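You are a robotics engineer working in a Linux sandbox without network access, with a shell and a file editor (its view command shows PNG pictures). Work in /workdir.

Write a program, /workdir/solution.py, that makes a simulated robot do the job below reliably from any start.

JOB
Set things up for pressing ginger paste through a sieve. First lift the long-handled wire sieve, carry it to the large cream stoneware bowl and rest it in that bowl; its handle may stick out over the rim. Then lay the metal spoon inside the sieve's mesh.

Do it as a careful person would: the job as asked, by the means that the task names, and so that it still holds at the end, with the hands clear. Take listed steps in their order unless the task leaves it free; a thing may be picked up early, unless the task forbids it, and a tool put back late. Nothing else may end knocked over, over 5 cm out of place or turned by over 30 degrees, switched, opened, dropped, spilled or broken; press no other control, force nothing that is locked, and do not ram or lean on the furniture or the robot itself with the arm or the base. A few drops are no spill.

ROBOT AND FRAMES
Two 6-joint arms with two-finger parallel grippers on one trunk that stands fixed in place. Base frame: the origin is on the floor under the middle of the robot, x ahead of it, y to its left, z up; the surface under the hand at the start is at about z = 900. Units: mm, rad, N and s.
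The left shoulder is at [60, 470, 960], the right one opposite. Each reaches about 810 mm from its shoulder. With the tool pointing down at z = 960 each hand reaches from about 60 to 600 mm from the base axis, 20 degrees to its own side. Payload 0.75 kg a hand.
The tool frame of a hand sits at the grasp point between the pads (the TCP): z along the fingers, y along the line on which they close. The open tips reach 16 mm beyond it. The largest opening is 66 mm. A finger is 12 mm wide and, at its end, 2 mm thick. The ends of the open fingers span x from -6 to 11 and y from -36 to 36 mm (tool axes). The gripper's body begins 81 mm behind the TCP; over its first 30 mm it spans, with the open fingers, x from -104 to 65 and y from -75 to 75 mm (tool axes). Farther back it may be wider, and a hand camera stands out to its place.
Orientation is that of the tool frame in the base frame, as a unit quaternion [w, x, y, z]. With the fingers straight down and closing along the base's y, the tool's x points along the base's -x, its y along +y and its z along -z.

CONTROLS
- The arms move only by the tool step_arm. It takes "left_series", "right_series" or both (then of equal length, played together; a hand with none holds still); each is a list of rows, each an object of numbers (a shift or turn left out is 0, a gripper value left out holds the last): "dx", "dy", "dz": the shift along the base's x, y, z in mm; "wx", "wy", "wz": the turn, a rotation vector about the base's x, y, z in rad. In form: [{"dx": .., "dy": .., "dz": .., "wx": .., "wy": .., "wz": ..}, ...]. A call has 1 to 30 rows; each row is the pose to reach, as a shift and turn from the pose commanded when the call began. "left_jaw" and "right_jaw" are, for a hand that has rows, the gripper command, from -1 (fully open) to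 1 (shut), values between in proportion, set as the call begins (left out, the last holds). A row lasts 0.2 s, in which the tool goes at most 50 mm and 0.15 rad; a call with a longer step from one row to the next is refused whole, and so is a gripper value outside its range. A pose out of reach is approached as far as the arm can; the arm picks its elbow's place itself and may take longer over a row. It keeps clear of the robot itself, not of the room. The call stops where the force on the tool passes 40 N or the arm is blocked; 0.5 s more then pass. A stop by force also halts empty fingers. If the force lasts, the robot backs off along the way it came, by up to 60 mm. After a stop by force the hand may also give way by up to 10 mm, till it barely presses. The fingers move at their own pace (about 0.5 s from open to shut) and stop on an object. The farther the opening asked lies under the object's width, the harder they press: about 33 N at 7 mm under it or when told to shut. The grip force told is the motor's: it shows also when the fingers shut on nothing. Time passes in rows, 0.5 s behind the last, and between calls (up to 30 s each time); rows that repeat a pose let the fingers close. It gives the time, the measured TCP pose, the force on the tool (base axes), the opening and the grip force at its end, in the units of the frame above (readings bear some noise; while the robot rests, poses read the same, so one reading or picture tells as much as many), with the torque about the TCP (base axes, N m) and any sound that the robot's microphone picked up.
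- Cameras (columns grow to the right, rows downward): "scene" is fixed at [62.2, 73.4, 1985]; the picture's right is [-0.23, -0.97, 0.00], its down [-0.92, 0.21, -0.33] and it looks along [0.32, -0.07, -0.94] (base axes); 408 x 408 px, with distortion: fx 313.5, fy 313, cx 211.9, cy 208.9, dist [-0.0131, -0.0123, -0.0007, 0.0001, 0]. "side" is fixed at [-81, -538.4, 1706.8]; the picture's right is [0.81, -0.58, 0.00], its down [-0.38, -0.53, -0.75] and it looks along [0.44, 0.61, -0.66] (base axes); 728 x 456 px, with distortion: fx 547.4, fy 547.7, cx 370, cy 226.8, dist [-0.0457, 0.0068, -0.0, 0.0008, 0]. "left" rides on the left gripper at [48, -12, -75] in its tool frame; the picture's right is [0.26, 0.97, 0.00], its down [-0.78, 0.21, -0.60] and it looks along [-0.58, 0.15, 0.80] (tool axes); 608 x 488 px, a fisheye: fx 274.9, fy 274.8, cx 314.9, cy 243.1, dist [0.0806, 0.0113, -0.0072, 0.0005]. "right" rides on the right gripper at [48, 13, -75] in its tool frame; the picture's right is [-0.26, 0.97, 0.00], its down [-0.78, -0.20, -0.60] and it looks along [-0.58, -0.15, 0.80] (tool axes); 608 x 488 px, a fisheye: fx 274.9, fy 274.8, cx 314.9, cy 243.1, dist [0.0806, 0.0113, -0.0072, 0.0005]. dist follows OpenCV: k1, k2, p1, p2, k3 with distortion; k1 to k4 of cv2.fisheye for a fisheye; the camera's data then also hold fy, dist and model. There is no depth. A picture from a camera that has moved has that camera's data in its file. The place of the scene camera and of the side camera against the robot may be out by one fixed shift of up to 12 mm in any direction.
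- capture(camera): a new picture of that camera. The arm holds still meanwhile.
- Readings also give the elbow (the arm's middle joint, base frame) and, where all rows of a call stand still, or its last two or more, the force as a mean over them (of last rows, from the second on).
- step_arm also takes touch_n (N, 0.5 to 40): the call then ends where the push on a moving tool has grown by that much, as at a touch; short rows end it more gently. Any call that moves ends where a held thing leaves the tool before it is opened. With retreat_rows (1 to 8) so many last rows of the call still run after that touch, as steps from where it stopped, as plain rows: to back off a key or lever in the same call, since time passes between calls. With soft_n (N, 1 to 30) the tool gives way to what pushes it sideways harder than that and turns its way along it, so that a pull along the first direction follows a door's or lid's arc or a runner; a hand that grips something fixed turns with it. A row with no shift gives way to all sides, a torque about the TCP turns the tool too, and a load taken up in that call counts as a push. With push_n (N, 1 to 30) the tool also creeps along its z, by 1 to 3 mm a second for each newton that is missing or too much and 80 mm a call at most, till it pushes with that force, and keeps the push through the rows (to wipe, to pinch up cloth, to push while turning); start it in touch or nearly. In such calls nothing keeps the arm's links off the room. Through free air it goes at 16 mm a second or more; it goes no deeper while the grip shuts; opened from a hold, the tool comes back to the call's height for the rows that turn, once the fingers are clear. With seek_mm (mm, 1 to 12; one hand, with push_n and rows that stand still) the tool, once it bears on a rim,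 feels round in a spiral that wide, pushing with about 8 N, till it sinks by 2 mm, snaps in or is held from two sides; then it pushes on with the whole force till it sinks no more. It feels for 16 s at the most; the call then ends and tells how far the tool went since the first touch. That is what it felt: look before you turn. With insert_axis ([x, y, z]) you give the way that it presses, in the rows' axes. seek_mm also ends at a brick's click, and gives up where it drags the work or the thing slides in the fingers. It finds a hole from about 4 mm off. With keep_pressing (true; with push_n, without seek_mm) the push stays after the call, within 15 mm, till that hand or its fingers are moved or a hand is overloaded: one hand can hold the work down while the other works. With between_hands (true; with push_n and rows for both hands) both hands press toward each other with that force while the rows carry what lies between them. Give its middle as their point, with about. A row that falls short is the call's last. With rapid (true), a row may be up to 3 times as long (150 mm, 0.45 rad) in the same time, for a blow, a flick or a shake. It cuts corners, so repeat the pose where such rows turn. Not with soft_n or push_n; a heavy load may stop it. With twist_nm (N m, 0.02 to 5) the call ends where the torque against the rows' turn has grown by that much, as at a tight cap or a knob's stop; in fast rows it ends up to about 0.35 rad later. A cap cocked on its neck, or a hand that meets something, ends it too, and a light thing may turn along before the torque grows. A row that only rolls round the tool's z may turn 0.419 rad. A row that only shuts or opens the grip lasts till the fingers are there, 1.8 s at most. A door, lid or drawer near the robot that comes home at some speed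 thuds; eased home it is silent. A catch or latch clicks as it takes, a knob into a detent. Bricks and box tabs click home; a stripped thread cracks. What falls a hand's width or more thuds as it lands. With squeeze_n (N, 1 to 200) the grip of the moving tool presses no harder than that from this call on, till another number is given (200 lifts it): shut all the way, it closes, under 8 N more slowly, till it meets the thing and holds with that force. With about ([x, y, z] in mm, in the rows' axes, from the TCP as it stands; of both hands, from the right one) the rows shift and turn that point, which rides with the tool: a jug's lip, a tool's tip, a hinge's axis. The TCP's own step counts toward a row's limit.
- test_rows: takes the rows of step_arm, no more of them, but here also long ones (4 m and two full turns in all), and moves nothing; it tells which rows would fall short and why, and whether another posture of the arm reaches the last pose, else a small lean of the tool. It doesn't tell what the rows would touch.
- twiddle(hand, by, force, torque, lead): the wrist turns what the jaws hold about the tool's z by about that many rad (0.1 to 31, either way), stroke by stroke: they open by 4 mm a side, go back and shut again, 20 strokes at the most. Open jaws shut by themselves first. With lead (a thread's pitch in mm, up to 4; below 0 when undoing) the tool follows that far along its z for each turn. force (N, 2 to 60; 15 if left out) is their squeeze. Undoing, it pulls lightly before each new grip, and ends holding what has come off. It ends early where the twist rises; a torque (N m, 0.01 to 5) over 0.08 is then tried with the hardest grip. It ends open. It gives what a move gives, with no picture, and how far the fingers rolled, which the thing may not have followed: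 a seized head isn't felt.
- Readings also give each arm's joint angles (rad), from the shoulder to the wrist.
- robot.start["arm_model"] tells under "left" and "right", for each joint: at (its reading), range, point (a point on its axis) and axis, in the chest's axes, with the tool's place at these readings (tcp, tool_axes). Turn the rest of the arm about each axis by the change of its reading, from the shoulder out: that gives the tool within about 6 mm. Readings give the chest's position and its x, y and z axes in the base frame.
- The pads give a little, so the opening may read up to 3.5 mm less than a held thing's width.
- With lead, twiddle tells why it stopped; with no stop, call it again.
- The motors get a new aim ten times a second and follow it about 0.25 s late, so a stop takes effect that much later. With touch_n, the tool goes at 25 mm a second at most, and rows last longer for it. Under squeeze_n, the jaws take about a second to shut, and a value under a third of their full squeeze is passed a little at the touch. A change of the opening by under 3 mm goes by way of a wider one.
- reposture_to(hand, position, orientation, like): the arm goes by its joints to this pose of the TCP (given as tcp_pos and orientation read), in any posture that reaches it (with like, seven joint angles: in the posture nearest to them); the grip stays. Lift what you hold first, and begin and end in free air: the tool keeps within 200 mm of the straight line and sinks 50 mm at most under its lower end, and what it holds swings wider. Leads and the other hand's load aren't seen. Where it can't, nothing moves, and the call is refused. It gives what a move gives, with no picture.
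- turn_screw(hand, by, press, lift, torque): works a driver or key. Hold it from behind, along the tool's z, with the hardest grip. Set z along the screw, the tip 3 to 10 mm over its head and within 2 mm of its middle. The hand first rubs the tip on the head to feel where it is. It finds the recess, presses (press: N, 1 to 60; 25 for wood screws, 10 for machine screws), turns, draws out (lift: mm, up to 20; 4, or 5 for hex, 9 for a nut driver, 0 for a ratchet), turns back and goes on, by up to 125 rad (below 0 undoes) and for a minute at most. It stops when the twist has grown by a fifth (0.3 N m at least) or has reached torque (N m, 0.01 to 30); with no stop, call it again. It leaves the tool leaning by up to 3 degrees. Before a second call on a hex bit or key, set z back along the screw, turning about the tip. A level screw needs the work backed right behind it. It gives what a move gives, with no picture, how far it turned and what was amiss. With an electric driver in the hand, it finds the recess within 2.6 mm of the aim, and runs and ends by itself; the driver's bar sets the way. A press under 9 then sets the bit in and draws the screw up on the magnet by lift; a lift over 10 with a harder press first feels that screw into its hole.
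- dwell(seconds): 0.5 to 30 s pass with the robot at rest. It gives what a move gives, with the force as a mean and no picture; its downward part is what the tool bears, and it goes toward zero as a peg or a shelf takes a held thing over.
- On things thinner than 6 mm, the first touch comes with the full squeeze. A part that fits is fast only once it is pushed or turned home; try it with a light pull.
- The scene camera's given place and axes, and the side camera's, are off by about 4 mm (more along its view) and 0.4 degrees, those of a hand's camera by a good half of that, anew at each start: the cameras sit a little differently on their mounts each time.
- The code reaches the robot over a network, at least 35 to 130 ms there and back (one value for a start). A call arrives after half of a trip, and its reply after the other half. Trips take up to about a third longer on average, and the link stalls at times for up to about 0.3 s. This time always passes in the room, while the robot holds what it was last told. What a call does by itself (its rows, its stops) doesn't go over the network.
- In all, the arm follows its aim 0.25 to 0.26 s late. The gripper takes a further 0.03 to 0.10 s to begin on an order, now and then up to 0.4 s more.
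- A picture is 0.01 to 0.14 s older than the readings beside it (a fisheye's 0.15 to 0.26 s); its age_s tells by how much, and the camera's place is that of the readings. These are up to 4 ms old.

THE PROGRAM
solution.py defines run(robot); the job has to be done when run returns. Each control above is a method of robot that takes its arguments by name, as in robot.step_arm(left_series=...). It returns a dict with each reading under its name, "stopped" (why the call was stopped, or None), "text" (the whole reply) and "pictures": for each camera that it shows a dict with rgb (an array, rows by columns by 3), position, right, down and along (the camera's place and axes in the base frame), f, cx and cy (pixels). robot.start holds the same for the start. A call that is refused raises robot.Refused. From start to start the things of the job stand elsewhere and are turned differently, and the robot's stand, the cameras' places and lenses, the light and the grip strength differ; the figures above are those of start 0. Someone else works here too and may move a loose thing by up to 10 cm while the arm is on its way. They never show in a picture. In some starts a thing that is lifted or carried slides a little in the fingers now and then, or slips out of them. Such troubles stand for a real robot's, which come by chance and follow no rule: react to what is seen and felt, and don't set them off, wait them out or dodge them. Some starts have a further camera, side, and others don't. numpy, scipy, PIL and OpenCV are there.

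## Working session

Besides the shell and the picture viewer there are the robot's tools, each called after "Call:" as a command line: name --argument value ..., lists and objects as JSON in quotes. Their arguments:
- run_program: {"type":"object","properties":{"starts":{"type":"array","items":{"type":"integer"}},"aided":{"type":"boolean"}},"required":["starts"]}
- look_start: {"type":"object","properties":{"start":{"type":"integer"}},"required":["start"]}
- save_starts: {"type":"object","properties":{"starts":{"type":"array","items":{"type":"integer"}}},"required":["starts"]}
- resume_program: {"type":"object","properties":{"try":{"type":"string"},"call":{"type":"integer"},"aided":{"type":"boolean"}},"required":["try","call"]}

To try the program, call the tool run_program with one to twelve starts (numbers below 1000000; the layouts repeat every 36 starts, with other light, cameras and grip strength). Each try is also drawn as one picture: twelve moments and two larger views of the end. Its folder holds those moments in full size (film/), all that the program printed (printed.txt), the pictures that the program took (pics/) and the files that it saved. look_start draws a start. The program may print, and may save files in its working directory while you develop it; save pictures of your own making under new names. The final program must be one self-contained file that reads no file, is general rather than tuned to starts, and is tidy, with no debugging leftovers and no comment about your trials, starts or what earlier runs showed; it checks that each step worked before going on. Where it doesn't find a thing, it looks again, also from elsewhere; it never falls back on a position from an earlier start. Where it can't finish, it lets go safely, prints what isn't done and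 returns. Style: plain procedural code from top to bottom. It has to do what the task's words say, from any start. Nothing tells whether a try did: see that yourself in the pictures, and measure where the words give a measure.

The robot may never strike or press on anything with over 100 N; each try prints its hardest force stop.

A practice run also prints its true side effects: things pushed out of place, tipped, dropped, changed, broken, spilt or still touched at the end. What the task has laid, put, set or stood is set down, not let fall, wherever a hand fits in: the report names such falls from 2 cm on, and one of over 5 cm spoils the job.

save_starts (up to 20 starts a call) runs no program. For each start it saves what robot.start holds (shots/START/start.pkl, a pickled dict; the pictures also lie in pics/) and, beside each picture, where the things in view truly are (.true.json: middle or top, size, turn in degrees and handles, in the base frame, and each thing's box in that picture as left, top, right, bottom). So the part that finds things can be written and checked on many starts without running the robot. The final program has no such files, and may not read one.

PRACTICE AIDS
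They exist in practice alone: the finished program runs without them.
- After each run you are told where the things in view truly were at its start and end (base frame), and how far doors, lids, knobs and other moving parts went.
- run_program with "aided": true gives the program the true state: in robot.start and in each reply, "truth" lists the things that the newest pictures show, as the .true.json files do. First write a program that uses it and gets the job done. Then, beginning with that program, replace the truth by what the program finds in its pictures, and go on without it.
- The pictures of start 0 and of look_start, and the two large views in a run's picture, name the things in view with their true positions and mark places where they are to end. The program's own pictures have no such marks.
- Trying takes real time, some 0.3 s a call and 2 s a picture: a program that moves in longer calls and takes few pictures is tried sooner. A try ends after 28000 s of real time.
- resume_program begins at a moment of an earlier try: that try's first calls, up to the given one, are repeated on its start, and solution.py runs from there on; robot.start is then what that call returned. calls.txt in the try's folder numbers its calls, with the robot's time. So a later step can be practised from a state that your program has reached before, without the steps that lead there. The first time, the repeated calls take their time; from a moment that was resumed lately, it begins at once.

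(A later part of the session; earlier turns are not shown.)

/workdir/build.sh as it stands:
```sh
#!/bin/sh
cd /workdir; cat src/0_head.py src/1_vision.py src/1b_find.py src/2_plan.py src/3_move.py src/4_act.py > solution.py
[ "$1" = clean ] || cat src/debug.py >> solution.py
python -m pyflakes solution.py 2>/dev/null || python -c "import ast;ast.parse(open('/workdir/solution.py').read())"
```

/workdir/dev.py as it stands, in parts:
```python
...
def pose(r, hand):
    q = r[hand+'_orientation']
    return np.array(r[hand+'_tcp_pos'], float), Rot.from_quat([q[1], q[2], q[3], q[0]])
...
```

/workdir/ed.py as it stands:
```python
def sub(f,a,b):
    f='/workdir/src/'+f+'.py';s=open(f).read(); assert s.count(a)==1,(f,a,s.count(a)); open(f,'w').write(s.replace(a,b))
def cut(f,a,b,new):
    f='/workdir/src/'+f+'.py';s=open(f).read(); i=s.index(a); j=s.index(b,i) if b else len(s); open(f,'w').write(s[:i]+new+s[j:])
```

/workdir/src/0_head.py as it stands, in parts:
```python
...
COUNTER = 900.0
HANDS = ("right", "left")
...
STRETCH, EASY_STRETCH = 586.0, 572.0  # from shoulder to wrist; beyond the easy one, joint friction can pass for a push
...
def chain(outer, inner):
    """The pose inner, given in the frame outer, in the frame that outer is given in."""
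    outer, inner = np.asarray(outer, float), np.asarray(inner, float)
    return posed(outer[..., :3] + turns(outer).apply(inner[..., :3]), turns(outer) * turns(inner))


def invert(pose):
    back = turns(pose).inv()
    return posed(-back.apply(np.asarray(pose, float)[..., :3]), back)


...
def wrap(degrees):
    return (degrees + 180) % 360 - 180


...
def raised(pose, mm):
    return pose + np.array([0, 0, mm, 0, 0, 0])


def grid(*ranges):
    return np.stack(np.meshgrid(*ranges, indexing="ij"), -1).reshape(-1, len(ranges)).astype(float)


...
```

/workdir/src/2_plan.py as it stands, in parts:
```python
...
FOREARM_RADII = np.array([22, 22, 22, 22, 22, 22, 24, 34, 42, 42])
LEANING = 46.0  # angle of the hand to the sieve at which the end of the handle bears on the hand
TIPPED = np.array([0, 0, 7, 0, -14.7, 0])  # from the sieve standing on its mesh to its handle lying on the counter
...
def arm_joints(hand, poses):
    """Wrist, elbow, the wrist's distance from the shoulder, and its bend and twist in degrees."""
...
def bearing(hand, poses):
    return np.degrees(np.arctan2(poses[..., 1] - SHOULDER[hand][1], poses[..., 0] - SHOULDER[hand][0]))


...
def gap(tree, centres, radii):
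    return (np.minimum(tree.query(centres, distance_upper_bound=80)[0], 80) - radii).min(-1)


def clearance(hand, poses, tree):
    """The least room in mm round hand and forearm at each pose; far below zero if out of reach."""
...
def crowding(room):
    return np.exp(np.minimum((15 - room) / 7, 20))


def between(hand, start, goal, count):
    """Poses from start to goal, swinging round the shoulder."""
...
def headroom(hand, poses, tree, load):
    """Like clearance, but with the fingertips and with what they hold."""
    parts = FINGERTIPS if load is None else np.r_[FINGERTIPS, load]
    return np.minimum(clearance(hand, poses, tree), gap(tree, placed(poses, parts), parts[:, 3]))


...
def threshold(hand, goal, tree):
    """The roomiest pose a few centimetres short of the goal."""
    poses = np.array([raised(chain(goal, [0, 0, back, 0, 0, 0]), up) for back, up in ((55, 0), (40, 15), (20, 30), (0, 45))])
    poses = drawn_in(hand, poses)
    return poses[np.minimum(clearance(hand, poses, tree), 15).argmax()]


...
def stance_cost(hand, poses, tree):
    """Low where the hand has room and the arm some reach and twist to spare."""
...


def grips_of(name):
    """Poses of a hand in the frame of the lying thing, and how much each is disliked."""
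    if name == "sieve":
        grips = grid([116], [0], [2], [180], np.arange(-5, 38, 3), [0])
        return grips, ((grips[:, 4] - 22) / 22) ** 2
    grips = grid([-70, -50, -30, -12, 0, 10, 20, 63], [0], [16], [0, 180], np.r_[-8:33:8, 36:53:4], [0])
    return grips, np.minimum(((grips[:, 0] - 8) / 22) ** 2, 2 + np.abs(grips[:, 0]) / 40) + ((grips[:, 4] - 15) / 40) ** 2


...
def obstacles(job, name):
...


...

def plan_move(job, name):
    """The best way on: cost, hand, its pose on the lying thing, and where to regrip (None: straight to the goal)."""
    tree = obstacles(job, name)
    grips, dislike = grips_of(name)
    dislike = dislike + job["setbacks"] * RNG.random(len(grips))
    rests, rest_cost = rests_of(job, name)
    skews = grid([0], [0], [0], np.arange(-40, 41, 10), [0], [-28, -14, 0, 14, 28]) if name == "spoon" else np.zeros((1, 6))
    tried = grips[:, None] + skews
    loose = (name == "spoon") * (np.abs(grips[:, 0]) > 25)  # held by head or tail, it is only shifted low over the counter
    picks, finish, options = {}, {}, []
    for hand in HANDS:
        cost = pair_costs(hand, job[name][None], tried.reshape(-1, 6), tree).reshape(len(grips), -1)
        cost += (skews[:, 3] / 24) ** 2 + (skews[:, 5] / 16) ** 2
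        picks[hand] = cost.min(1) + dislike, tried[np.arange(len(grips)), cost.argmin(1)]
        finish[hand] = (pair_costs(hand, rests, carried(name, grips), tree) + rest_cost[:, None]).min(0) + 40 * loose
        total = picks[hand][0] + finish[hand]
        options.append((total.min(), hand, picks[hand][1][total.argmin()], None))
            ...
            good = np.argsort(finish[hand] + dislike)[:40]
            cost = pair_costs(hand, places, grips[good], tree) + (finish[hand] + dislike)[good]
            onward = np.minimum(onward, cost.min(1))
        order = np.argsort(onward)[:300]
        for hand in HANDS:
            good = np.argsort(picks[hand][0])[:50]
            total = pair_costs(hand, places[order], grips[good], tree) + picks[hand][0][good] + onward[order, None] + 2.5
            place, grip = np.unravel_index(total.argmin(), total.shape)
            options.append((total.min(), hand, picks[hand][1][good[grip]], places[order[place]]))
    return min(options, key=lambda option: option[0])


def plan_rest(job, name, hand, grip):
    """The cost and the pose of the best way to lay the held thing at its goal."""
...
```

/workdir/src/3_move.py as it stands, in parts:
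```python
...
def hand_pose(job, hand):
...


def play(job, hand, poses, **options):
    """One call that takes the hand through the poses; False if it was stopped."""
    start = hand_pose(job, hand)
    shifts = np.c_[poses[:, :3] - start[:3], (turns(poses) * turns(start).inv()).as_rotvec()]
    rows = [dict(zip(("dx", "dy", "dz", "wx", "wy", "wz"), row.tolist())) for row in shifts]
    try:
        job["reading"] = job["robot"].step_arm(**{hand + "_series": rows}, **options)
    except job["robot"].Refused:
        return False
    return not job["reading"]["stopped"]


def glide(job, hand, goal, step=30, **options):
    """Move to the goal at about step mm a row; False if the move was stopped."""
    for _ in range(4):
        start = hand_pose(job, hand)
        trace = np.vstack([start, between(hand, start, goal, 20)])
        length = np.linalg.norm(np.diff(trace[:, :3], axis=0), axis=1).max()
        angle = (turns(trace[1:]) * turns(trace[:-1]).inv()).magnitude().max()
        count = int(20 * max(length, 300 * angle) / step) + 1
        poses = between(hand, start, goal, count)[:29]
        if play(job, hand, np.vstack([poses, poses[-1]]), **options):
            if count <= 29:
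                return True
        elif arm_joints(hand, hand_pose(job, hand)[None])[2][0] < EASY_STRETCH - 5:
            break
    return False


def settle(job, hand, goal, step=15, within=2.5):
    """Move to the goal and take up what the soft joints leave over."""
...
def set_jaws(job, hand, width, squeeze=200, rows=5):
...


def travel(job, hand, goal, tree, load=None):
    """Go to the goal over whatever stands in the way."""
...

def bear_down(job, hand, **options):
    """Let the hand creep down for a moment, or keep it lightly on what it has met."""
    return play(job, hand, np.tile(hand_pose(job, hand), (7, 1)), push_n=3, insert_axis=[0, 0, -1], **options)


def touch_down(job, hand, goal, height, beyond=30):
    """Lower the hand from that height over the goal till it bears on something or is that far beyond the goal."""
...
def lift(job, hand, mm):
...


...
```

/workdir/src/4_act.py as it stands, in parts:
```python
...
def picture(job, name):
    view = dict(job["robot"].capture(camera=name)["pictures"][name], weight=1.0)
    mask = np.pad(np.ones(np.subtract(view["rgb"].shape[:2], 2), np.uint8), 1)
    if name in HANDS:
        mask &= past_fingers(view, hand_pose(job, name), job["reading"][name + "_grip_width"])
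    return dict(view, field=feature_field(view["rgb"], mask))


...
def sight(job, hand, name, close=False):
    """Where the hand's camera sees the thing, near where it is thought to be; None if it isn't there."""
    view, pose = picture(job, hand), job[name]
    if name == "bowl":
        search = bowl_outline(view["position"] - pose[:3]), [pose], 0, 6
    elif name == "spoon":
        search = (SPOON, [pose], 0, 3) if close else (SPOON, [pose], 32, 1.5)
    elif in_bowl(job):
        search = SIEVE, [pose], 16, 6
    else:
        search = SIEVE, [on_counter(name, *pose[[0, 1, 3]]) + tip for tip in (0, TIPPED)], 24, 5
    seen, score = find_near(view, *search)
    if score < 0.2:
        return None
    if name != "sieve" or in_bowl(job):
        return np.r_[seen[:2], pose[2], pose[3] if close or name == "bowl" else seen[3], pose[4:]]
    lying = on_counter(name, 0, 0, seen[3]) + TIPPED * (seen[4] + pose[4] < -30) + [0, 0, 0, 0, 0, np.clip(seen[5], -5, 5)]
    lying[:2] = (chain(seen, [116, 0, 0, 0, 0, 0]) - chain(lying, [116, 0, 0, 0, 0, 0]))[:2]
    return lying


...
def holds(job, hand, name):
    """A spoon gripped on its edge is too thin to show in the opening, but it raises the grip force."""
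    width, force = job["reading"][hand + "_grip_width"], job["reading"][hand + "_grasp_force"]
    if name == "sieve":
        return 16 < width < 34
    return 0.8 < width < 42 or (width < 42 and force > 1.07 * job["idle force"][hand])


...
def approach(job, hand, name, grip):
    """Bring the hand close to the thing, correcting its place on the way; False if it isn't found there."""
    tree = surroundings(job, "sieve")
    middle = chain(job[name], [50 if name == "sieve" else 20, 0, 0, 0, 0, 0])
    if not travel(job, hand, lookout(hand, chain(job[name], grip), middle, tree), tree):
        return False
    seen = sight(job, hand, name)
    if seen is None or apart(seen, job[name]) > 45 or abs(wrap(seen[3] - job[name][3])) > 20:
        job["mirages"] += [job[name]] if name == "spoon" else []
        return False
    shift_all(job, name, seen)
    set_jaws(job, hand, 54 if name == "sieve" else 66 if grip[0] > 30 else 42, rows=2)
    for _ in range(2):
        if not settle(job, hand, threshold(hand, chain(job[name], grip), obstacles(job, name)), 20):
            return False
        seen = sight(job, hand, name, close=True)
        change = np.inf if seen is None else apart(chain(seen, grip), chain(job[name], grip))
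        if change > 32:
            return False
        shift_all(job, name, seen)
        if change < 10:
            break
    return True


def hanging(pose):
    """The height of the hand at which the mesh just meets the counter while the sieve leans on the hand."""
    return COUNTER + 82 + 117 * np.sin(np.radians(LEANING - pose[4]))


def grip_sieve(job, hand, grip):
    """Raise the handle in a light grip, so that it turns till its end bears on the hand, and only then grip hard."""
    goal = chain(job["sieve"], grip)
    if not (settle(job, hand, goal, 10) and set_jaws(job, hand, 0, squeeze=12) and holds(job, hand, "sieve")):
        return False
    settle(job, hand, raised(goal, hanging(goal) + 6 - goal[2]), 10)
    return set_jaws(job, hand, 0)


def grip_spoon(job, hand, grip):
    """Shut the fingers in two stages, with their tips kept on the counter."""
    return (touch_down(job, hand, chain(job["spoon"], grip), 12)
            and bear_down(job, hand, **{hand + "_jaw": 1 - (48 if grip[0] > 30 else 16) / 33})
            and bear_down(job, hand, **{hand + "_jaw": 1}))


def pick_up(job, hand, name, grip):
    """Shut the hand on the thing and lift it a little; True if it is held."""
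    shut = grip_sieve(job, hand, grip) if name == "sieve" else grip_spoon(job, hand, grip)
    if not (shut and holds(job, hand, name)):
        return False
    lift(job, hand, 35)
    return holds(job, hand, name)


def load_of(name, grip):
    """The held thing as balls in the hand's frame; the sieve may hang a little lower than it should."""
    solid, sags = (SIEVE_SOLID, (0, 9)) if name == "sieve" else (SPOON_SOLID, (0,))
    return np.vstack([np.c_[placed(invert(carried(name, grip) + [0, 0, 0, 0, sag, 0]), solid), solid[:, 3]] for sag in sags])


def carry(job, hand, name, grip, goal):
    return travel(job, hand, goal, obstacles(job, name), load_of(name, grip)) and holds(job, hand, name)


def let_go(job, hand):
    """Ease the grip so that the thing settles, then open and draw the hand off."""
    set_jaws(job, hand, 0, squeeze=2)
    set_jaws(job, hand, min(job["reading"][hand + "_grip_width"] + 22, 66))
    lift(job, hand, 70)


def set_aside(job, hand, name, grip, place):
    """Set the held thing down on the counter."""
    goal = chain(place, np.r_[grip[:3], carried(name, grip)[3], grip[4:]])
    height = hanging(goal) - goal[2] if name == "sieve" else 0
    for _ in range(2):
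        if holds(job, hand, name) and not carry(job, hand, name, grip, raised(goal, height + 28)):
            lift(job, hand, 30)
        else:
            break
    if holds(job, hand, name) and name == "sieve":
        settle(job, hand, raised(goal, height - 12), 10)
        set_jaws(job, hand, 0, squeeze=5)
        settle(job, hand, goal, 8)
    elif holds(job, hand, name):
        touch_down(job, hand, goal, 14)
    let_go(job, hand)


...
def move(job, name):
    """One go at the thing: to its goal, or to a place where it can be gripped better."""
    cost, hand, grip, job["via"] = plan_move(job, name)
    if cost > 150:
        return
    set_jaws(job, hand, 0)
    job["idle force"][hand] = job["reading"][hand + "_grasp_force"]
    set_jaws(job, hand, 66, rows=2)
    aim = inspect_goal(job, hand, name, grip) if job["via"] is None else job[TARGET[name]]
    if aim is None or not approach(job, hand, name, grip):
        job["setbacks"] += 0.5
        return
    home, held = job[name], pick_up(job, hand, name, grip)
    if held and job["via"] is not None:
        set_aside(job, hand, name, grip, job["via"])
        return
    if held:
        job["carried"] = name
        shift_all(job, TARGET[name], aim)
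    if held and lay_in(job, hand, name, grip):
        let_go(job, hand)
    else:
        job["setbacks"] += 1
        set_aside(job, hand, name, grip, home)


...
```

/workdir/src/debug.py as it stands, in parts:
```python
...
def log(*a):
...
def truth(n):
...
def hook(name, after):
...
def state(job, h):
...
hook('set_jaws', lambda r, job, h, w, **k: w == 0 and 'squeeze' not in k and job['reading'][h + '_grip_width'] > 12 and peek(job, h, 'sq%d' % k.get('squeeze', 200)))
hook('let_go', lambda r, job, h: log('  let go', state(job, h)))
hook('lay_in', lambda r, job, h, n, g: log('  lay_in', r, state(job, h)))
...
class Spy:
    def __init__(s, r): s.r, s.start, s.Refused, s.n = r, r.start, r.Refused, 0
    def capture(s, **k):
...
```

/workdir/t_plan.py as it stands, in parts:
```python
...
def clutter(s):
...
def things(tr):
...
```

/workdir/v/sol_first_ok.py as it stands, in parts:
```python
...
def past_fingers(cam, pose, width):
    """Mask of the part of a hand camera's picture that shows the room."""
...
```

View /workdir/v/a.png

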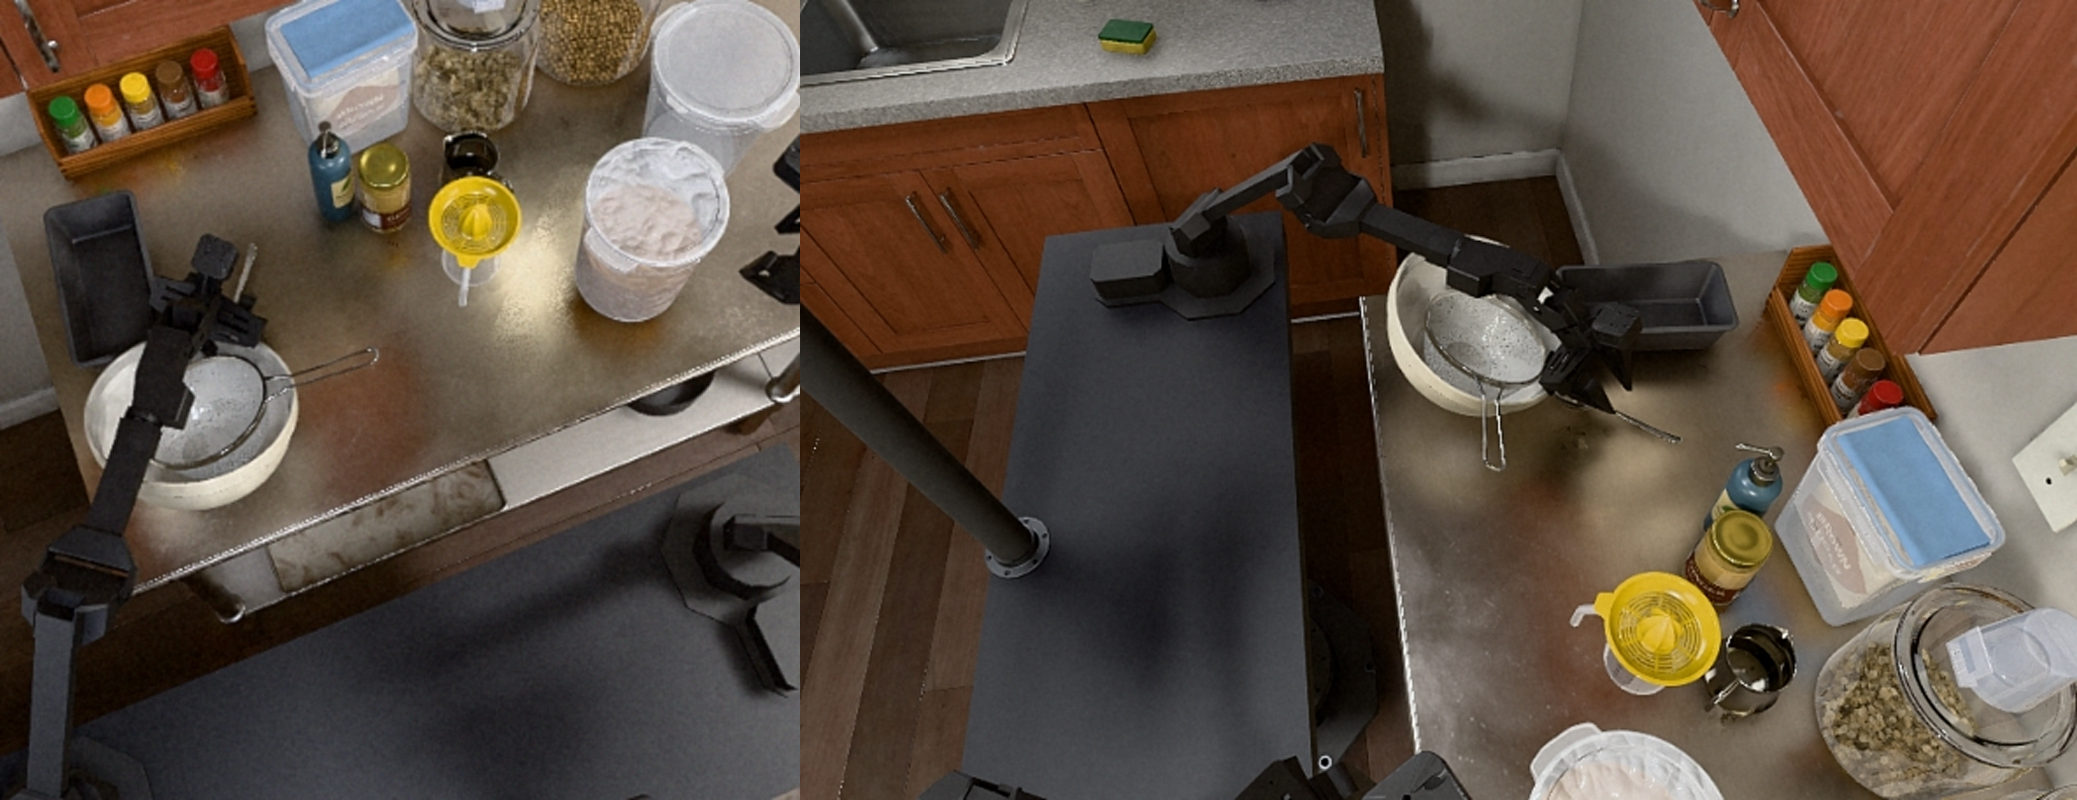

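```bash
cd /workdir; grep -h "STOP" runs/02[456]*/log.txt | grep -v "held thing" | cut -c1-140; grep -h "sq200" runs/02[456]*/log.txt | cut -c1-120
```

```text
STOP t239 l [395 297 1001 22 -0 -1] w0.0 g25 F[3 0 -4] goal [393 300 998 23 -1 0] (left hand): the force on the tool passed its limit at 40
STOP t188 l [570 22 925 -85 44 4] w26.7 g0 F[-8 5 -1] goal [571 23 925 -85 44 4] (left hand): the force on the tool passed its limit at 40
STOP t258 r [659 -105 974 64 51 -4] w1.6 g22 F[-19 -8 -1] goal [651 -108 1111 78 61 -21] (right hand): the force on the tool passed its limi
STOP t259 r [661 -106 994 67 53 -8] w1.6 g21 F[-10 -4 0] goal [654 -108 1114 81 61 -24] (right hand): the force on the tool passed its limit
STOP t204 r [411 -167 930 -62 37 0] w0.0 g25 F[-0 -2 -8] goal [409 -166 930 -62 36 0] (right hand): the force on the tool passed its limit a
STOP t273 l [404 -143 974 -34 42 -18] w1.6 g28 F[-16 30 -6] goal [386 -111 1120 -29 51 -25] (left hand): the force on the tool passed its li
STOP t253 l [422 -56 1027 -74 56 -1] w53.6 g0 F[-4 6 -2] goal [421 -52 990 -68 52 -8] (left hand): the arm was blocked (hand on something ou
STOP t292 l [629 52 964 -43 45 -1] w41.9 g0 F[22 -15 9] goal [636 60 961 -43 45 0] (left hand): the force on the tool passed its limit at 40
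STOP t297 l [640 56 969 -42 47 -0] w41.9 g0 F[4 -2 4] goal [639 58 928 -43 44 0] (left hand): the force on the tool passed its limit at 40
STOP t300 l [640 56 969 -42 47 -1] w41.9 g0 F[16 -10 8] goal [639 58 928 -43 44 0] (left hand): the force on the tool passed its limit at 40
sq200 in hand [107 -1 -6 179 47 4] sieve [997 -91 31 2] t105 r [347 -233 1046 90 16 2] w22.1 g26 F[4 3 -7]
sq200 in hand [98 1 -1 178 50 1] sieve [988 -91 21 2] t59 r [351 -266 1023 90 28 -2] w23.2 g32 F[6 2 -5]
sq200 in hand [104 1 -5 171 47 12] sieve [996 -91 26 4] t108 r [385 -370 1036 86 22 4] w22.0 g20 F[-1 -0 -11]
sq200 in hand [100 1 -2 175 48 3] sieve [992 -89 20 -1] t58 r [356 -264 1023 86 28 2] w22.4 g31 F[3 4 -9]
sq200 in hand [105 1 -6 175 47 5] sieve [998 -89 31 2] t104 r [395 -336 1047 90 16 1] w22.4 g27 F[2 1 -10]
sq200 in hand [112 0 -2 175 49 6] sieve [990 -88 18 3] t98 r [461 -255 1022 91 31 1] w25.3 g24 F[18 5 -0]
sq200 in hand [124 3 5 174 38 7] sieve [990 -88 35 4] t152 r [451 -226 1065 89 4 -0] w25.4 g32 F[-17 -8 -10]
sq200 in hand [106 1 -3 176 49 4] sieve [993 -89 14 4] t155 r [479 -152 1016 91 35 -2] w24.4 g27 F[21 11 2]
sq200 in hand [109 -1 -2 178 17 4] sieve [1046 -89 9 3] t99 r [363 -334 1061 90 7 1] w22.7 g32 F[6 3 -5]
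```

```bash
cd /workdir; cp -r src v/src_026; cat > /tmp/e1.py <<'E'
from ed import *
sub('2_plan','LEANING = 46.0','LEANING = 45.0')
sub('2_plan','grid([116], [0], [2], [180]','grid([116], [0], [-7], [180]')
sub('2_plan','[-70, -50, -30, -12, 0, 10, 20, 63]','[-70, -50, -30, -12, 0, 10, 20]')
sub('2_plan','[-28, -14, 0, 14, 28]','[-14, 0, 14]')
sub('2_plan','''    loose = (name == "spoon") * (np.abs(grips[:, 0]) > 25)  # held by head or tail, it is only shifted low over the counter''',
 '''    loose = grips[:, 0] < -25  # held by its tail, the spoon is only shifted low over the counter''')
sub('2_plan','''            options.append((total.min(), hand, picks[hand][1][good[grip]], places[order[place]]))
''','''            options.append((total.min(), hand, picks[hand][1][good[grip]], places[order[place]]))
            if name == "spoon":
                cost, grip, via = plan_drag(job, hand, tree)
                options.append((cost + onward.min() + 6, hand, grip, via))
''')
sub('2_plan','''def plan_move(job, name):''','''def plan_drag(job, hand, tree):
    """Cost, grip and end of the best way to draw the spoon closer with the fingertips in its head."""
    head = chain(job["spoon"], [63, 0, 6, 0, 0, 0])
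    turn, pitch, short, way = grid([-10, -5, 0, 5, 10], np.arange(20, 57, 2), [0, 8], np.arange(-40, 41, 10)).T
    ahead, zero = bearing(hand, head), 0 * turn
    tips = chain(np.r_[head[:3], ahead, 0, 0], np.c_[-short, zero, zero, turn, pitch, zero])
    presses = chain(tips, [0, 0, 16, 0, 0, 0])
    pull = -130 * np.c_[np.cos(np.radians(ahead + way)), np.sin(np.radians(ahead + way)), zero, zero, zero, zero]
    cost = stance_cost(hand, presses, tree) + short / 6 + (way / 40) ** 2
    for share in (0.3, 0.6, 1):
        poses = presses + share * pull
        cost += crowding(clearance(hand, poses, tree) + 5) / 3 + crowding(gap(tree, poses[:, None, :3], 20)) / 3
    best = cost.argmin()
    return cost[best], chain(invert(job["spoon"]), presses[best]), job["spoon"] + pull[best]


def dragging(name, grip):
    return name == "spoon" and grip[0] > 30


def plan_move(job, name):''')
sub('3_move','''def play(job''','''def opening(job, hand):
    return job["reading"][hand + "_grip_width"]


def play(job''')
sub('3_move','''        elif arm_joints(hand, hand_pose(job, hand)[None])[2][0] < EASY_STRETCH - 5:
            break
''','''        else:
            here = hand_pose(job, hand)
            if arm_joints(hand, here[None])[2][0] < EASY_STRETCH - 5 or np.linalg.norm(here[:3] - start[:3]) < 8:
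                break
''')
sub('3_move','''    """Move to the goal at about step mm a row; False if the move was stopped."""''','''    """Move to the goal at about step mm a row; a stop ends it, unless it came from friction in a stretched arm."""''')
sub('4_act','past_fingers(view, hand_pose(job, name), job["reading"][name + "_grip_width"])','past_fingers(view, hand_pose(job, name), opening(job, name))')
sub('4_act','width, force = job["reading"][hand + "_grip_width"], job','width, force = opening(job, hand), job')
sub('4_act','min(job["reading"][hand + "_grip_width"] + 22, 66)','min(opening(job, hand) + 22, 66)')
sub('4_act','for tip in (0, TIPPED)], 24, 5','for tip in (0, TIPPED)], 12, 5')
sub('4_act','''    set_jaws(job, hand, 54 if name == "sieve" else 66 if grip[0] > 30 else 42, rows=2)
    for _ in range(2):
        if not settle(job, hand, threshold(hand, chain(job[name], grip), obstacles(job, name)), 20):
''','''    set_jaws(job, hand, 54 if name == "sieve" else 66 if dragging(name, grip) else 42, rows=2)
    for _ in range(2):
        tree = obstacles(job, name)
        if not step_in(job, hand, threshold(hand, chain(job[name], grip), tree), tree):
''')
sub('3_move','''def bear_down(''','''def step_in(job, hand, goal, tree):
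    """Go straight to a goal close by, or across and then down where the straight way is tight."""
    room = headroom(hand, between(hand, hand_pose(job, hand), goal, 15), tree, None)
    return settle(job, hand, goal, 20) if room.min() > 12 else travel(job, hand, goal, tree)


def bear_down(''')
cut('4_act','def hanging(pose):','def pick_up(','''def hanging(pose):
    """How far the hand must rise from this pose for the sieve to lean on it, with the mesh still on the counter."""
    return COUNTER + 75 + 117 * np.sin(np.radians(LEANING - pose[4])) - pose[2]


def grip_sieve(job, hand, grip):
    """Raise the handle in a light grip, so that it turns till its end bears on the hand, and only then grip hard.

    The fingers converge toward their tips, so a wide opening tells that the handle isn't deep enough between them.
    """
    goal = chain(job["sieve"], grip)
    rise = hanging(goal) + 6
    for _ in range(3):
        if not settle(job, hand, goal, 10):
            break
        set_jaws(job, hand, 0, squeeze=12)
        if 16 < opening(job, hand) < 22.4:
            settle(job, hand, raised(goal, rise), 10)
            set_jaws(job, hand, 0)
            if 16 < opening(job, hand) < 24:
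                return True
            set_jaws(job, hand, 0, squeeze=5)
            settle(job, hand, goal, 8)
        set_jaws(job, hand, 54)
        goal = chain(goal, [0, 0, -7, 0, 0, 0])
    return False


def grip_spoon(job, hand, grip):
    """Shut the fingers in two stages, with their tips kept on the counter."""
    return (touch_down(job, hand, chain(job["spoon"], grip), 12)
            and bear_down(job, hand, **{hand + "_jaw": 1 - 16 / 33})
            and bear_down(job, hand, **{hand + "_jaw": 1}))


def drag_spoon(job, hand, grip):
    """Set the fingertips into the spoon's head and draw it over the counter."""
    set_jaws(job, hand, 4)
    if touch_down(job, hand, chain(job["spoon"], grip), 22):
        start = hand_pose(job, hand)
        pull = np.linspace(0, 1, 21)[1:, None] * (job["via"] - job["spoon"])
        play(job, hand, start + pull, push_n=3, insert_axis=[0, 0, -1])
    lift(job, hand, 45)


''')
sub('4_act','height = hanging(goal) - goal[2] if name','height = hanging(goal) if name')
sub('4_act','''    cost, hand, grip, job["via"] = plan_move(job, name)
    if cost > 150:
        return
''','''    cost, hand, grip, job["via"] = plan_move(job, name)
    if cost > 100:
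        return
''')
sub('4_act','''    home, held = job[name], pick_up''','''    if dragging(name, grip):
        drag_spoon(job, hand, grip)
        return
    home, held = job[name], pick_up''')
sub('debug',"hook('let_go'","hook('set_jaws', lambda r, job, h, w, **k: k.get('squeeze') == 12 and log('  light', state(job, h)))\nhook('drag_spoon', lambda r, job, h, g: (job['robot'].capture(camera=h), log('  dragged', state(job, h), 'spoon', truth('spoon'))))\nhook('let_go'")
E
python /tmp/e1.py && ./build.sh && head -5 dl.py && OMP_NUM_THREADS=1 python t_plan2.py "[2,14,15,22,28]"; sed -n 96,104p runs/026_start123/calls.txt
```

```text
import sys,time,re,json,glob,os
exec(''.join(open(f'/workdir/src/{n}.py').read() for n in('0_head','1_vision','1b_find','2_plan')))
from lib0 import load,tile,save,loadpic
cv2.setNumThreads(1)
np.set_printoptions(suppress=True,precision=1,linewidth=190)
 2 D=707 9.5s
   sieve 0.8 right s116 y180 t22 room 33 -> rest [-125.   22.    0.] hand [1035.   55.   23.   -0.] room 28
   spoon 10.4 right s10 y0 t24 room 29 -> VIA [ 423. -101.  -70.]
   spoon 6.3 left s10 y20 t52 room 7 -> rest [160. -28.   8.] hand [993.  30.   8.   0.] room 20
14 D=707 13.6s
   sieve 0.8 right s116 y180 t22 room 33 -> rest [-125.   22.    0.] hand [1035.   55.   23.   -0.] room 28
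   spoon 19.7 right s0 y10 t44 room 20 -> VIA [ 405. -227.   91.]
   spoon 10.8 right s10 y190 t16 room 34 -> VIA [ 444. -105.  -63.]
   spoon 7.4 left s10 y0 t40 room 3 -> rest [150. -20.  10.] hand [992.  20.   6.   0.] room 30
15 D=714 12.9s
   sieve 1.0 right s116 y180 t22 room 33 -> rest [-120.   22.    0.] hand [1035.   60.   23.    0.] room 28
   spoon 10.9 right s66 y-105 t50 room 13 -> VIA [612. -97. 155.]
   spoon 5.1 right s10 y190 t32 room 24 -> VIA [405. -82. -72.]
   spoon 0.9 left s10 y0 t32 room 25 -> rest [170. -28.   4.] hand [993.  48. -13.  -0.] room 37
22 D=725 13.0s
   sieve 1.7 right s116 y180 t22 room 33 -> rest [-120.   22.    0.] hand [1035.   60.   23.    0.] room 28
   spoon 7.6 right s68 y-119 t44 room 25 -> VIA [533. -63. 163.]
   spoon 3.9 right s10 y190 t32 room 30 -> VIA [381. -49. -74.]
   spoon 0.7 left s10 y0 t24 room 21 -> rest [160. -28.   8.] hand [993.  35. -20.   0.] room 37
28 D=793 5.3s
   sieve 2.8 right s116 y180 t22 room 33 -> VIA [480. -24. 176.]
   sieve 0.2 left s116 y180 t22 room 38 -> rest [145.  25.   0.] hand [1041.  -35.   20.    0.] room 33
   spoon 16.9 left s20 y40 t36 room -2 -> rest [-180.  -28.   -0.] hand [986. -35.  -9.   0.] room 38
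96 177.0 s step_arm
97 178.9 s step_arm
98 180.1 s step_arm
99 182.1 s step_arm
100 186.5 s step_arm
101 186.5 s capture
102 186.6 s capture
103 188.5 s capture
104 188.7 s capture
```

```bash
cd /workdir; cat > t_drag2.py <<'E'
from t_plan import *
for s in eval(sys.argv[1]):
    C,tr=clutter(s);b,sv,sp=things(tr)
    job=dict(clutter=C,bowl=b,sieve=sv,spoon=sp,setbacks=0)
    job['sieve']=np.r_[b[:2],997,-120 if s!=28 else 145,17,0]
    tree=obstacles(job,'spoon')
    for hand in HANDS:
        c,g,v=plan_drag(job,hand,tree);P=chain(sp,g)
        print(s,hand,'%.1f'%c,g,P,'pull',(v-sp)[:2],'span %.0f'%arm_joints(hand,P[None])[2][0],[ '%.0f'%clearance(hand,(P+k*(v-sp))[None],tree)[0] for k in (0,.3,.6,1)])
E
OMP_NUM_THREADS=1 python t_drag2.py "[15,22,28]"
```

```text
15 right 3.9 [  66.   12.   16. -105.   50.   -0.] [581.  45. 916.  50.  50.  -0.] pull [ -34. -125.] span 587 ['13', '14', '14', '14']
15 left 62.3 [ 78.  -3.  20. 172.  28.   0.] [576.  64. 920. -33.  28.   0.] pull [-102.   80.] span 580 ['-9', '-17', '-10', '-2']
22 right 1.0 [  68.   10.   18. -119.   44.   -0.] [573.  20. 918.  44.  44.  -0.] pull [-108.  -72.] span 579 ['25', '25', '25', '18']
22 left 44.7 [ 71.  -2.  20. 167.  32.   0.] [573.  32. 920. -30.  32.   0.] pull [-64. 113.] span 586 ['4', '-16', '-18', '-8']
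28 right 323443473.9 [ 75. -17.  15. 123.  56.   0.] [622.  23. 915.  36.  56.   0.] pull [-121.  -47.] span 586 ['2', '2', '-200', '-200']
28 left 51.6 [ 57. -10.  18.  60.  44.   0.] [628.  41. 918. -27.  44.   0.] pull [-130.   -7.] span 585 ['3', '-10', '-20', '-15']
```

Call:
resume_program --try "026_start123" --call 100 --aided true

```text
start 123: the program ran to its end; ended at 452 s after 168 calls; force stops 0; side effects: none; picture: runs/028_start123/film.png
truly, at the start (base frame, mm): sieve middle [400.0, -180.0, 946.0], turned -90.0 degrees; stoneware mixing bowl middle [408.0, 153.0, 962.0], turned 91.0 degrees; spoon middle [646.0, 28.0, 909.0], turned 155.0 degrees; batter tub lid middle [473.0, -485.0, 1105.0], turned -90.0 degrees; batter tub middle [473.0, -485.0, 1003.0], turned -90.0 degrees; yellow citrus reamer middle [574.0, -287.0, 1030.0], turned -90.0 degrees; spare tub lid middle [627.0, -659.0, 1107.0], turned -90.0 degrees; juicer cup middle [566.0, -286.0, 961.0], turned -90.0 degrees; spare tub middle [627.0, -662.0, 1004.0], turned -90.0 degrees
truly, at the end (base frame, mm): sieve middle [367.0, 81.0, 989.0], turned -117.0 degrees; stoneware mixing bowl middle [408.0, 153.0, 962.0], turned 92.0 degrees; spoon middle [646.0, 28.0, 909.0], turned 155.0 degrees; batter tub lid middle [473.0, -485.0, 1105.0], turned -90.0 degrees; batter tub middle [473.0, -485.0, 1003.0], turned -90.0 degrees; spare tub lid middle [627.0, -659.0, 1107.0], turned -90.0 degrees; yellow citrus reamer middle [574.0, -287.0, 1030.0], turned -90.0 degrees; juicer cup middle [566.0, -286.0, 961.0], turned -90.0 degrees
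truly, parts that move: hand soap pump slides from 0 (shut) to 12 (open) mm: -0 at the start, -0 to -0 on the way, -0 at the end; front lid clip turns from 0 (shut) to 110 (open) degrees: 0 at the start, 0 to 0 on the way, 0 at the end; left lid clip turns from 0 (shut) to 110 (open) degrees: 0 at the start, 0 to 0 on the way, 0 at the end
Not done: sieve and spoon are not in place; it did not work out in twelve goes
```

```bash
cd /workdir; head -30 runs/028_start123/log.txt | cut -c1-220
```

```text
SURVEY bowl 0.00 | bowl 0.46 [91 -171 0 0] | bowl 0.60 [-21 -12 0 0] | sieve_in_bowl 0.00 | sieve 0.00 | sieve 0.42 [129 -177 110 -23] | rea 0.5[504 -293] | jar 0.1[581 -231] | bot 0.1[803 -42] | tub 0.2[784 -218] | pan 
SURVEY spoon 0.00
PLAN sieve cost 727747794.6 right [116 0 -7 180 25 0] via None
SURVEY bowl 0.00 | bowl 0.47 [98 -172 0 0] | bowl 0.61 [-19 -9 0 0] | sieve_in_bowl 0.00 | sieve 0.00 | sieve 0.37 [156 178 -135 -37] | rea 0.3[477 -236] | jar 0.3[530 -231] | bot 0.0[916 -271] | tub 0.3[926 -132] | pan 
SURVEY spoon 0.00
PLAN sieve cost 727747793.2 left [116 0 -7 180 22 0] via None
SURVEY bowl 0.00 | bowl 0.47 [96 -167 0 0] | bowl 0.60 [-22 -13 0 0] | sieve_in_bowl 0.00 | sieve 0.00 | sieve 0.40 [153 154 -38 -37] | rea 0.2[497 -257] | jar 0.2[563 -270] | bot 0.0[617 -121] | tub 0.3[865 -236] | pan 
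SURVEY spoon 0.00
PLAN sieve cost 485597366.2 right [116 0 -7 180 37 0] via None
SURVEY bowl 0.00 | bowl 0.46 [93 -170 0 0] | bowl 0.59 [-20 -8 0 0] | sieve_in_bowl 0.00 | sieve 0.00 | sieve 0.36 [-121 -75 41 -23] | rea 0.2[890 90] | jar 0.1[661 -266] | bot 0.1[552 -300] | tub 0.3[848 -291] | pan 0.7
SURVEY spoon 0.00
PLAN sieve cost 485169129.6 right [116 0 -7 180 -5 0] via None
SURVEY bowl 0.00 | bowl 0.47 [99 -164 0 0] | bowl 0.58 [-19 -8 0 0] | sieve_in_bowl 0.00 | sieve 0.00 | sieve 0.42 [143 -168 106 -23] | rea 0.4[514 -276] | jar 0.1[778 -118] | bot 0.1[818 -43] | tub 0.3[788 -231] | pan 0
SURVEY spoon 0.00
PLAN sieve cost 727747794.6 right [116 0 -7 180 25 0] via None
SURVEY bowl 0.00 | bowl 0.43 [94 -170 0 0] | bowl 0.61 [-19 -9 0 0] | sieve_in_bowl 0.00 | sieve 0.00 | sieve 0.48 [151 -93 -98 -37] | rea 0.8[554 -279] | jar 0.2[657 -204] | bot 0.1[897 24] | tub 0.3[885 -186] | pan 0.4
SURVEY spoon 0.00
PLAN sieve cost 485955372.6 left [116 0 -7 180 37 0] via None
SURVEY bowl 0.00 | bowl 0.46 [96 -172 0 0] | bowl 0.59 [-19 -9 0 0] | sieve_in_bowl 0.00 | sieve 0.00 | sieve 0.45 [137 -131 -110 -37] | rea 0.7[536 -285] | jar 0.1[824 -73] | bot 0.1[836 6] | tub 0.3[850 -182] | pan 0.5
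SURVEY spoon 0.00
PLAN sieve cost 499292776.6 left [116 0 -7 180 37 0] via None
SURVEY bowl 0.00 | bowl 0.47 [91 -171 0 0] | bowl 0.61 [-22 -12 0 0] | sieve_in_bowl 0.00 | sieve 0.00 | sieve 0.40 [147 153 -36 -37] | rea 0.2[524 -243] | jar 0.3[553 -276] | bot 0.0[388 199] | tub 0.3[858 -238] | pan 0
SURVEY spoon 0.00
PLAN sieve cost 485345400.2 right [116 0 -7 180 37 0] via None
SURVEY bowl 0.00 | bowl 0.47 [96 -172 0 0] | bowl 0.60 [-22 -12 0 0] | sieve_in_bowl 0.00 | sieve 0.00 | sieve 0.40 [139 -130 -113 -37] | rea 0.7[535 -282] | jar 0.1[824 -72] | bot 0.1[837 4] | tub 0.3[840 -189] | pan 0.
SURVEY spoon 0.00
PLAN sieve cost 530409984.5 left [116 0 -7 180 37 0] via None
SURVEY bowl 0.00 | bowl 0.45 [101 -165 0 0] | bowl 0.59 [-19 -8 0 0] | sieve_in_bowl 0.00 | sieve 0.00 | sieve 0.41 [156 156 -42 -37] | rea 0.2[520 -242] | jar 0.2[537 -263] | bot 0.0[600 -117] | tub 0.3[849 -242] | pan 
SURVEY spoon 0.00
PLAN sieve cost 485957175.9 right [116 0 -7 180 37 0] via None
```

```bash
cd /workdir; cat > /tmp/e2.py <<'E'
from ed import *
sub('debug',"s.r, s.start, s.Refused, s.n = r, r.start, r.Refused, 0","s.r, s.start, s.Refused, s.n = r, dict(r.start, pictures=dict.fromkeys(CAMS)), r.Refused, 0")
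sub('debug',"TR = {}\n","TR = {}\nCAMS = ('scene', 'side')\n")
cut('2_plan','def plan_drag(','def dragging(','''def plan_drag(job, hand, tree):
    """Cost, grip and end of the best way to draw the spoon closer with the fingertips in its head."""
    head = chain(job["spoon"], [63, 0, 6, 0, 0, 0])
    turn, pitch, short, way = grid([-10, -5, 0, 5, 10], np.arange(20, 57, 2), [0, 8], np.arange(-40, 41, 10)).T
    ahead, zero = bearing(hand, head), 0 * turn
    tips = chain(np.r_[head[:3], ahead, 0, 0], np.c_[-short, zero, zero, turn, pitch, zero])
    pull = np.c_[-130 * np.cos(np.radians(ahead + way)), -130 * np.sin(np.radians(ahead + way)), zero, zero, zero - 16, zero]
    poses = [chain(tips + share * pull, [0, 0, 16, 0, 0, 0]) for share in (0, 0.3, 0.6, 1)]
    cost = stance_cost(hand, raised(poses[0], 6), tree) + short / 6 + (way / 40) ** 2
    for on_way in poses[1:]:
        cost += (crowding(clearance(hand, raised(on_way, 6), tree)) + crowding(gap(tree, on_way[:, None, :3], 20))) / 3
    best = cost.argmin()
    grip = chain(invert(job["spoon"]), poses[0][best])
    return cost[best], grip, chain(poses[-1][best], invert(grip))


''')
cut('4_act','def drag_spoon(','def pick_up(','''def drag_spoon(job, hand, grip):
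    """Set the fingertips into the spoon's head and draw it over the counter."""
    start, end = chain(job["spoon"], grip), chain(job["via"], grip)
    set_jaws(job, hand, 4)
    if touch_down(job, hand, start, 22):
        pull = np.linspace(0, 1, 21)[1:, None] * wrap(end - start)
        play(job, hand, hand_pose(job, hand) + pull, push_n=3, insert_axis=[0, 0, -1])
    lift(job, hand, 45)


''')
E
python /tmp/e2.py && ./build.sh && sed -i "s/'pull',(v-sp)\[:2\]/'end',chain(v,g)/; s/P+k\*(v-sp)/P+k*(chain(v,g)-P)/" t_drag2.py && OMP_NUM_THREADS=1 python t_drag2.py "[15,22,28]"
```

```text
15 right 2.1 [  66.   12.   15. -105.   54.    0.] [581.  45. 915.  50.  54.   0.] end [490. -44. 919.  50.  38.   0.] span 576 ['6', '15', '24', '31']
15 left 127.5 [ 72.  -0.  19. 177.  34.   0.] [581.  59. 919. -28.  34.   0.] end [470. 118. 921. -28.  18.   0.] span 568 ['-16', '-19', '-20', '-8']
22 right 0.5 [  69.   10.   17. -119.   48.    0.] [572.  19. 917.  44.  48.   0.] end [466. -51. 920.  44.  32.   0.] span 567 ['18', '27', '31', '30']
22 left 100.5 [ 73.  -2.  19. 167.  38.   0.] [572.  32. 919. -30.  38.   0.] end [493. 131. 921. -30.  22.   0.] span 565 ['-11', '-20', '-15', '-12']
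28 right 6.3 [ 76. -17.  15. 128.  56.  -0.] [622.  22. 915.  41.  56.  -0.] end [497.  -1. 918.  41.  40.  -0.] span 585 ['2', '11', '21', '28']
28 left 67.1 [ 53. -15.  18.  60.  42.   0.] [622.  46. 918. -27.  42.  -0.] end [555. 153. 920. -27.  26.   0.] span 583 ['2', '-16', '-22', '-13']
```

Call:
resume_program --try "026_start123" --call 100 --aided true

```text
start 123: the program ran to its end; ended at 885 s after 351 calls; force stops 0; side effects: none; picture: runs/029_start123/film.png
truly, at the start (base frame, mm): sieve middle [400.0, -180.0, 946.0], turned -90.0 degrees; stoneware mixing bowl middle [408.0, 153.0, 962.0], turned 91.0 degrees; spoon middle [646.0, 28.0, 909.0], turned 155.0 degrees; batter tub lid middle [473.0, -485.0, 1105.0], turned -90.0 degrees; batter tub middle [473.0, -485.0, 1003.0], turned -90.0 degrees; yellow citrus reamer middle [574.0, -287.0, 1030.0], turned -90.0 degrees; spare tub lid middle [627.0, -659.0, 1107.0], turned -90.0 degrees; juicer cup middle [566.0, -286.0, 961.0], turned -90.0 degrees; spare tub middle [627.0, -662.0, 1004.0], turned -90.0 degrees
truly, at the end (base frame, mm): sieve middle [377.0, 120.0, 989.0], turned -139.0 degrees; stoneware mixing bowl middle [441.0, 171.0, 962.0], turned 70.0 degrees; spoon middle [649.0, 29.0, 909.0], turned 149.0 degrees; batter tub lid middle [473.0, -485.0, 1105.0], turned -90.0 degrees; batter tub middle [473.0, -485.0, 1003.0], turned -90.0 degrees; spare tub lid middle [627.0, -659.0, 1107.0], turned -90.0 degrees; yellow citrus reamer middle [574.0, -287.0, 1030.0], turned -90.0 degrees
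truly, parts that move: hand soap pump slides from 0 (shut) to 12 (open) mm: -0 at the start, -0 to -0 on the way, -0 at the end; front lid clip turns from 0 (shut) to 110 (open) degrees: 0 at the start, 0 to 0 on the way, 0 at the end; left lid clip turns from 0 (shut) to 110 (open) degrees: 0 at the start, 0 to 0 on the way, 0 at the end
Not done: the spoon is not in the sieve; it did not work out in twelve goes
```

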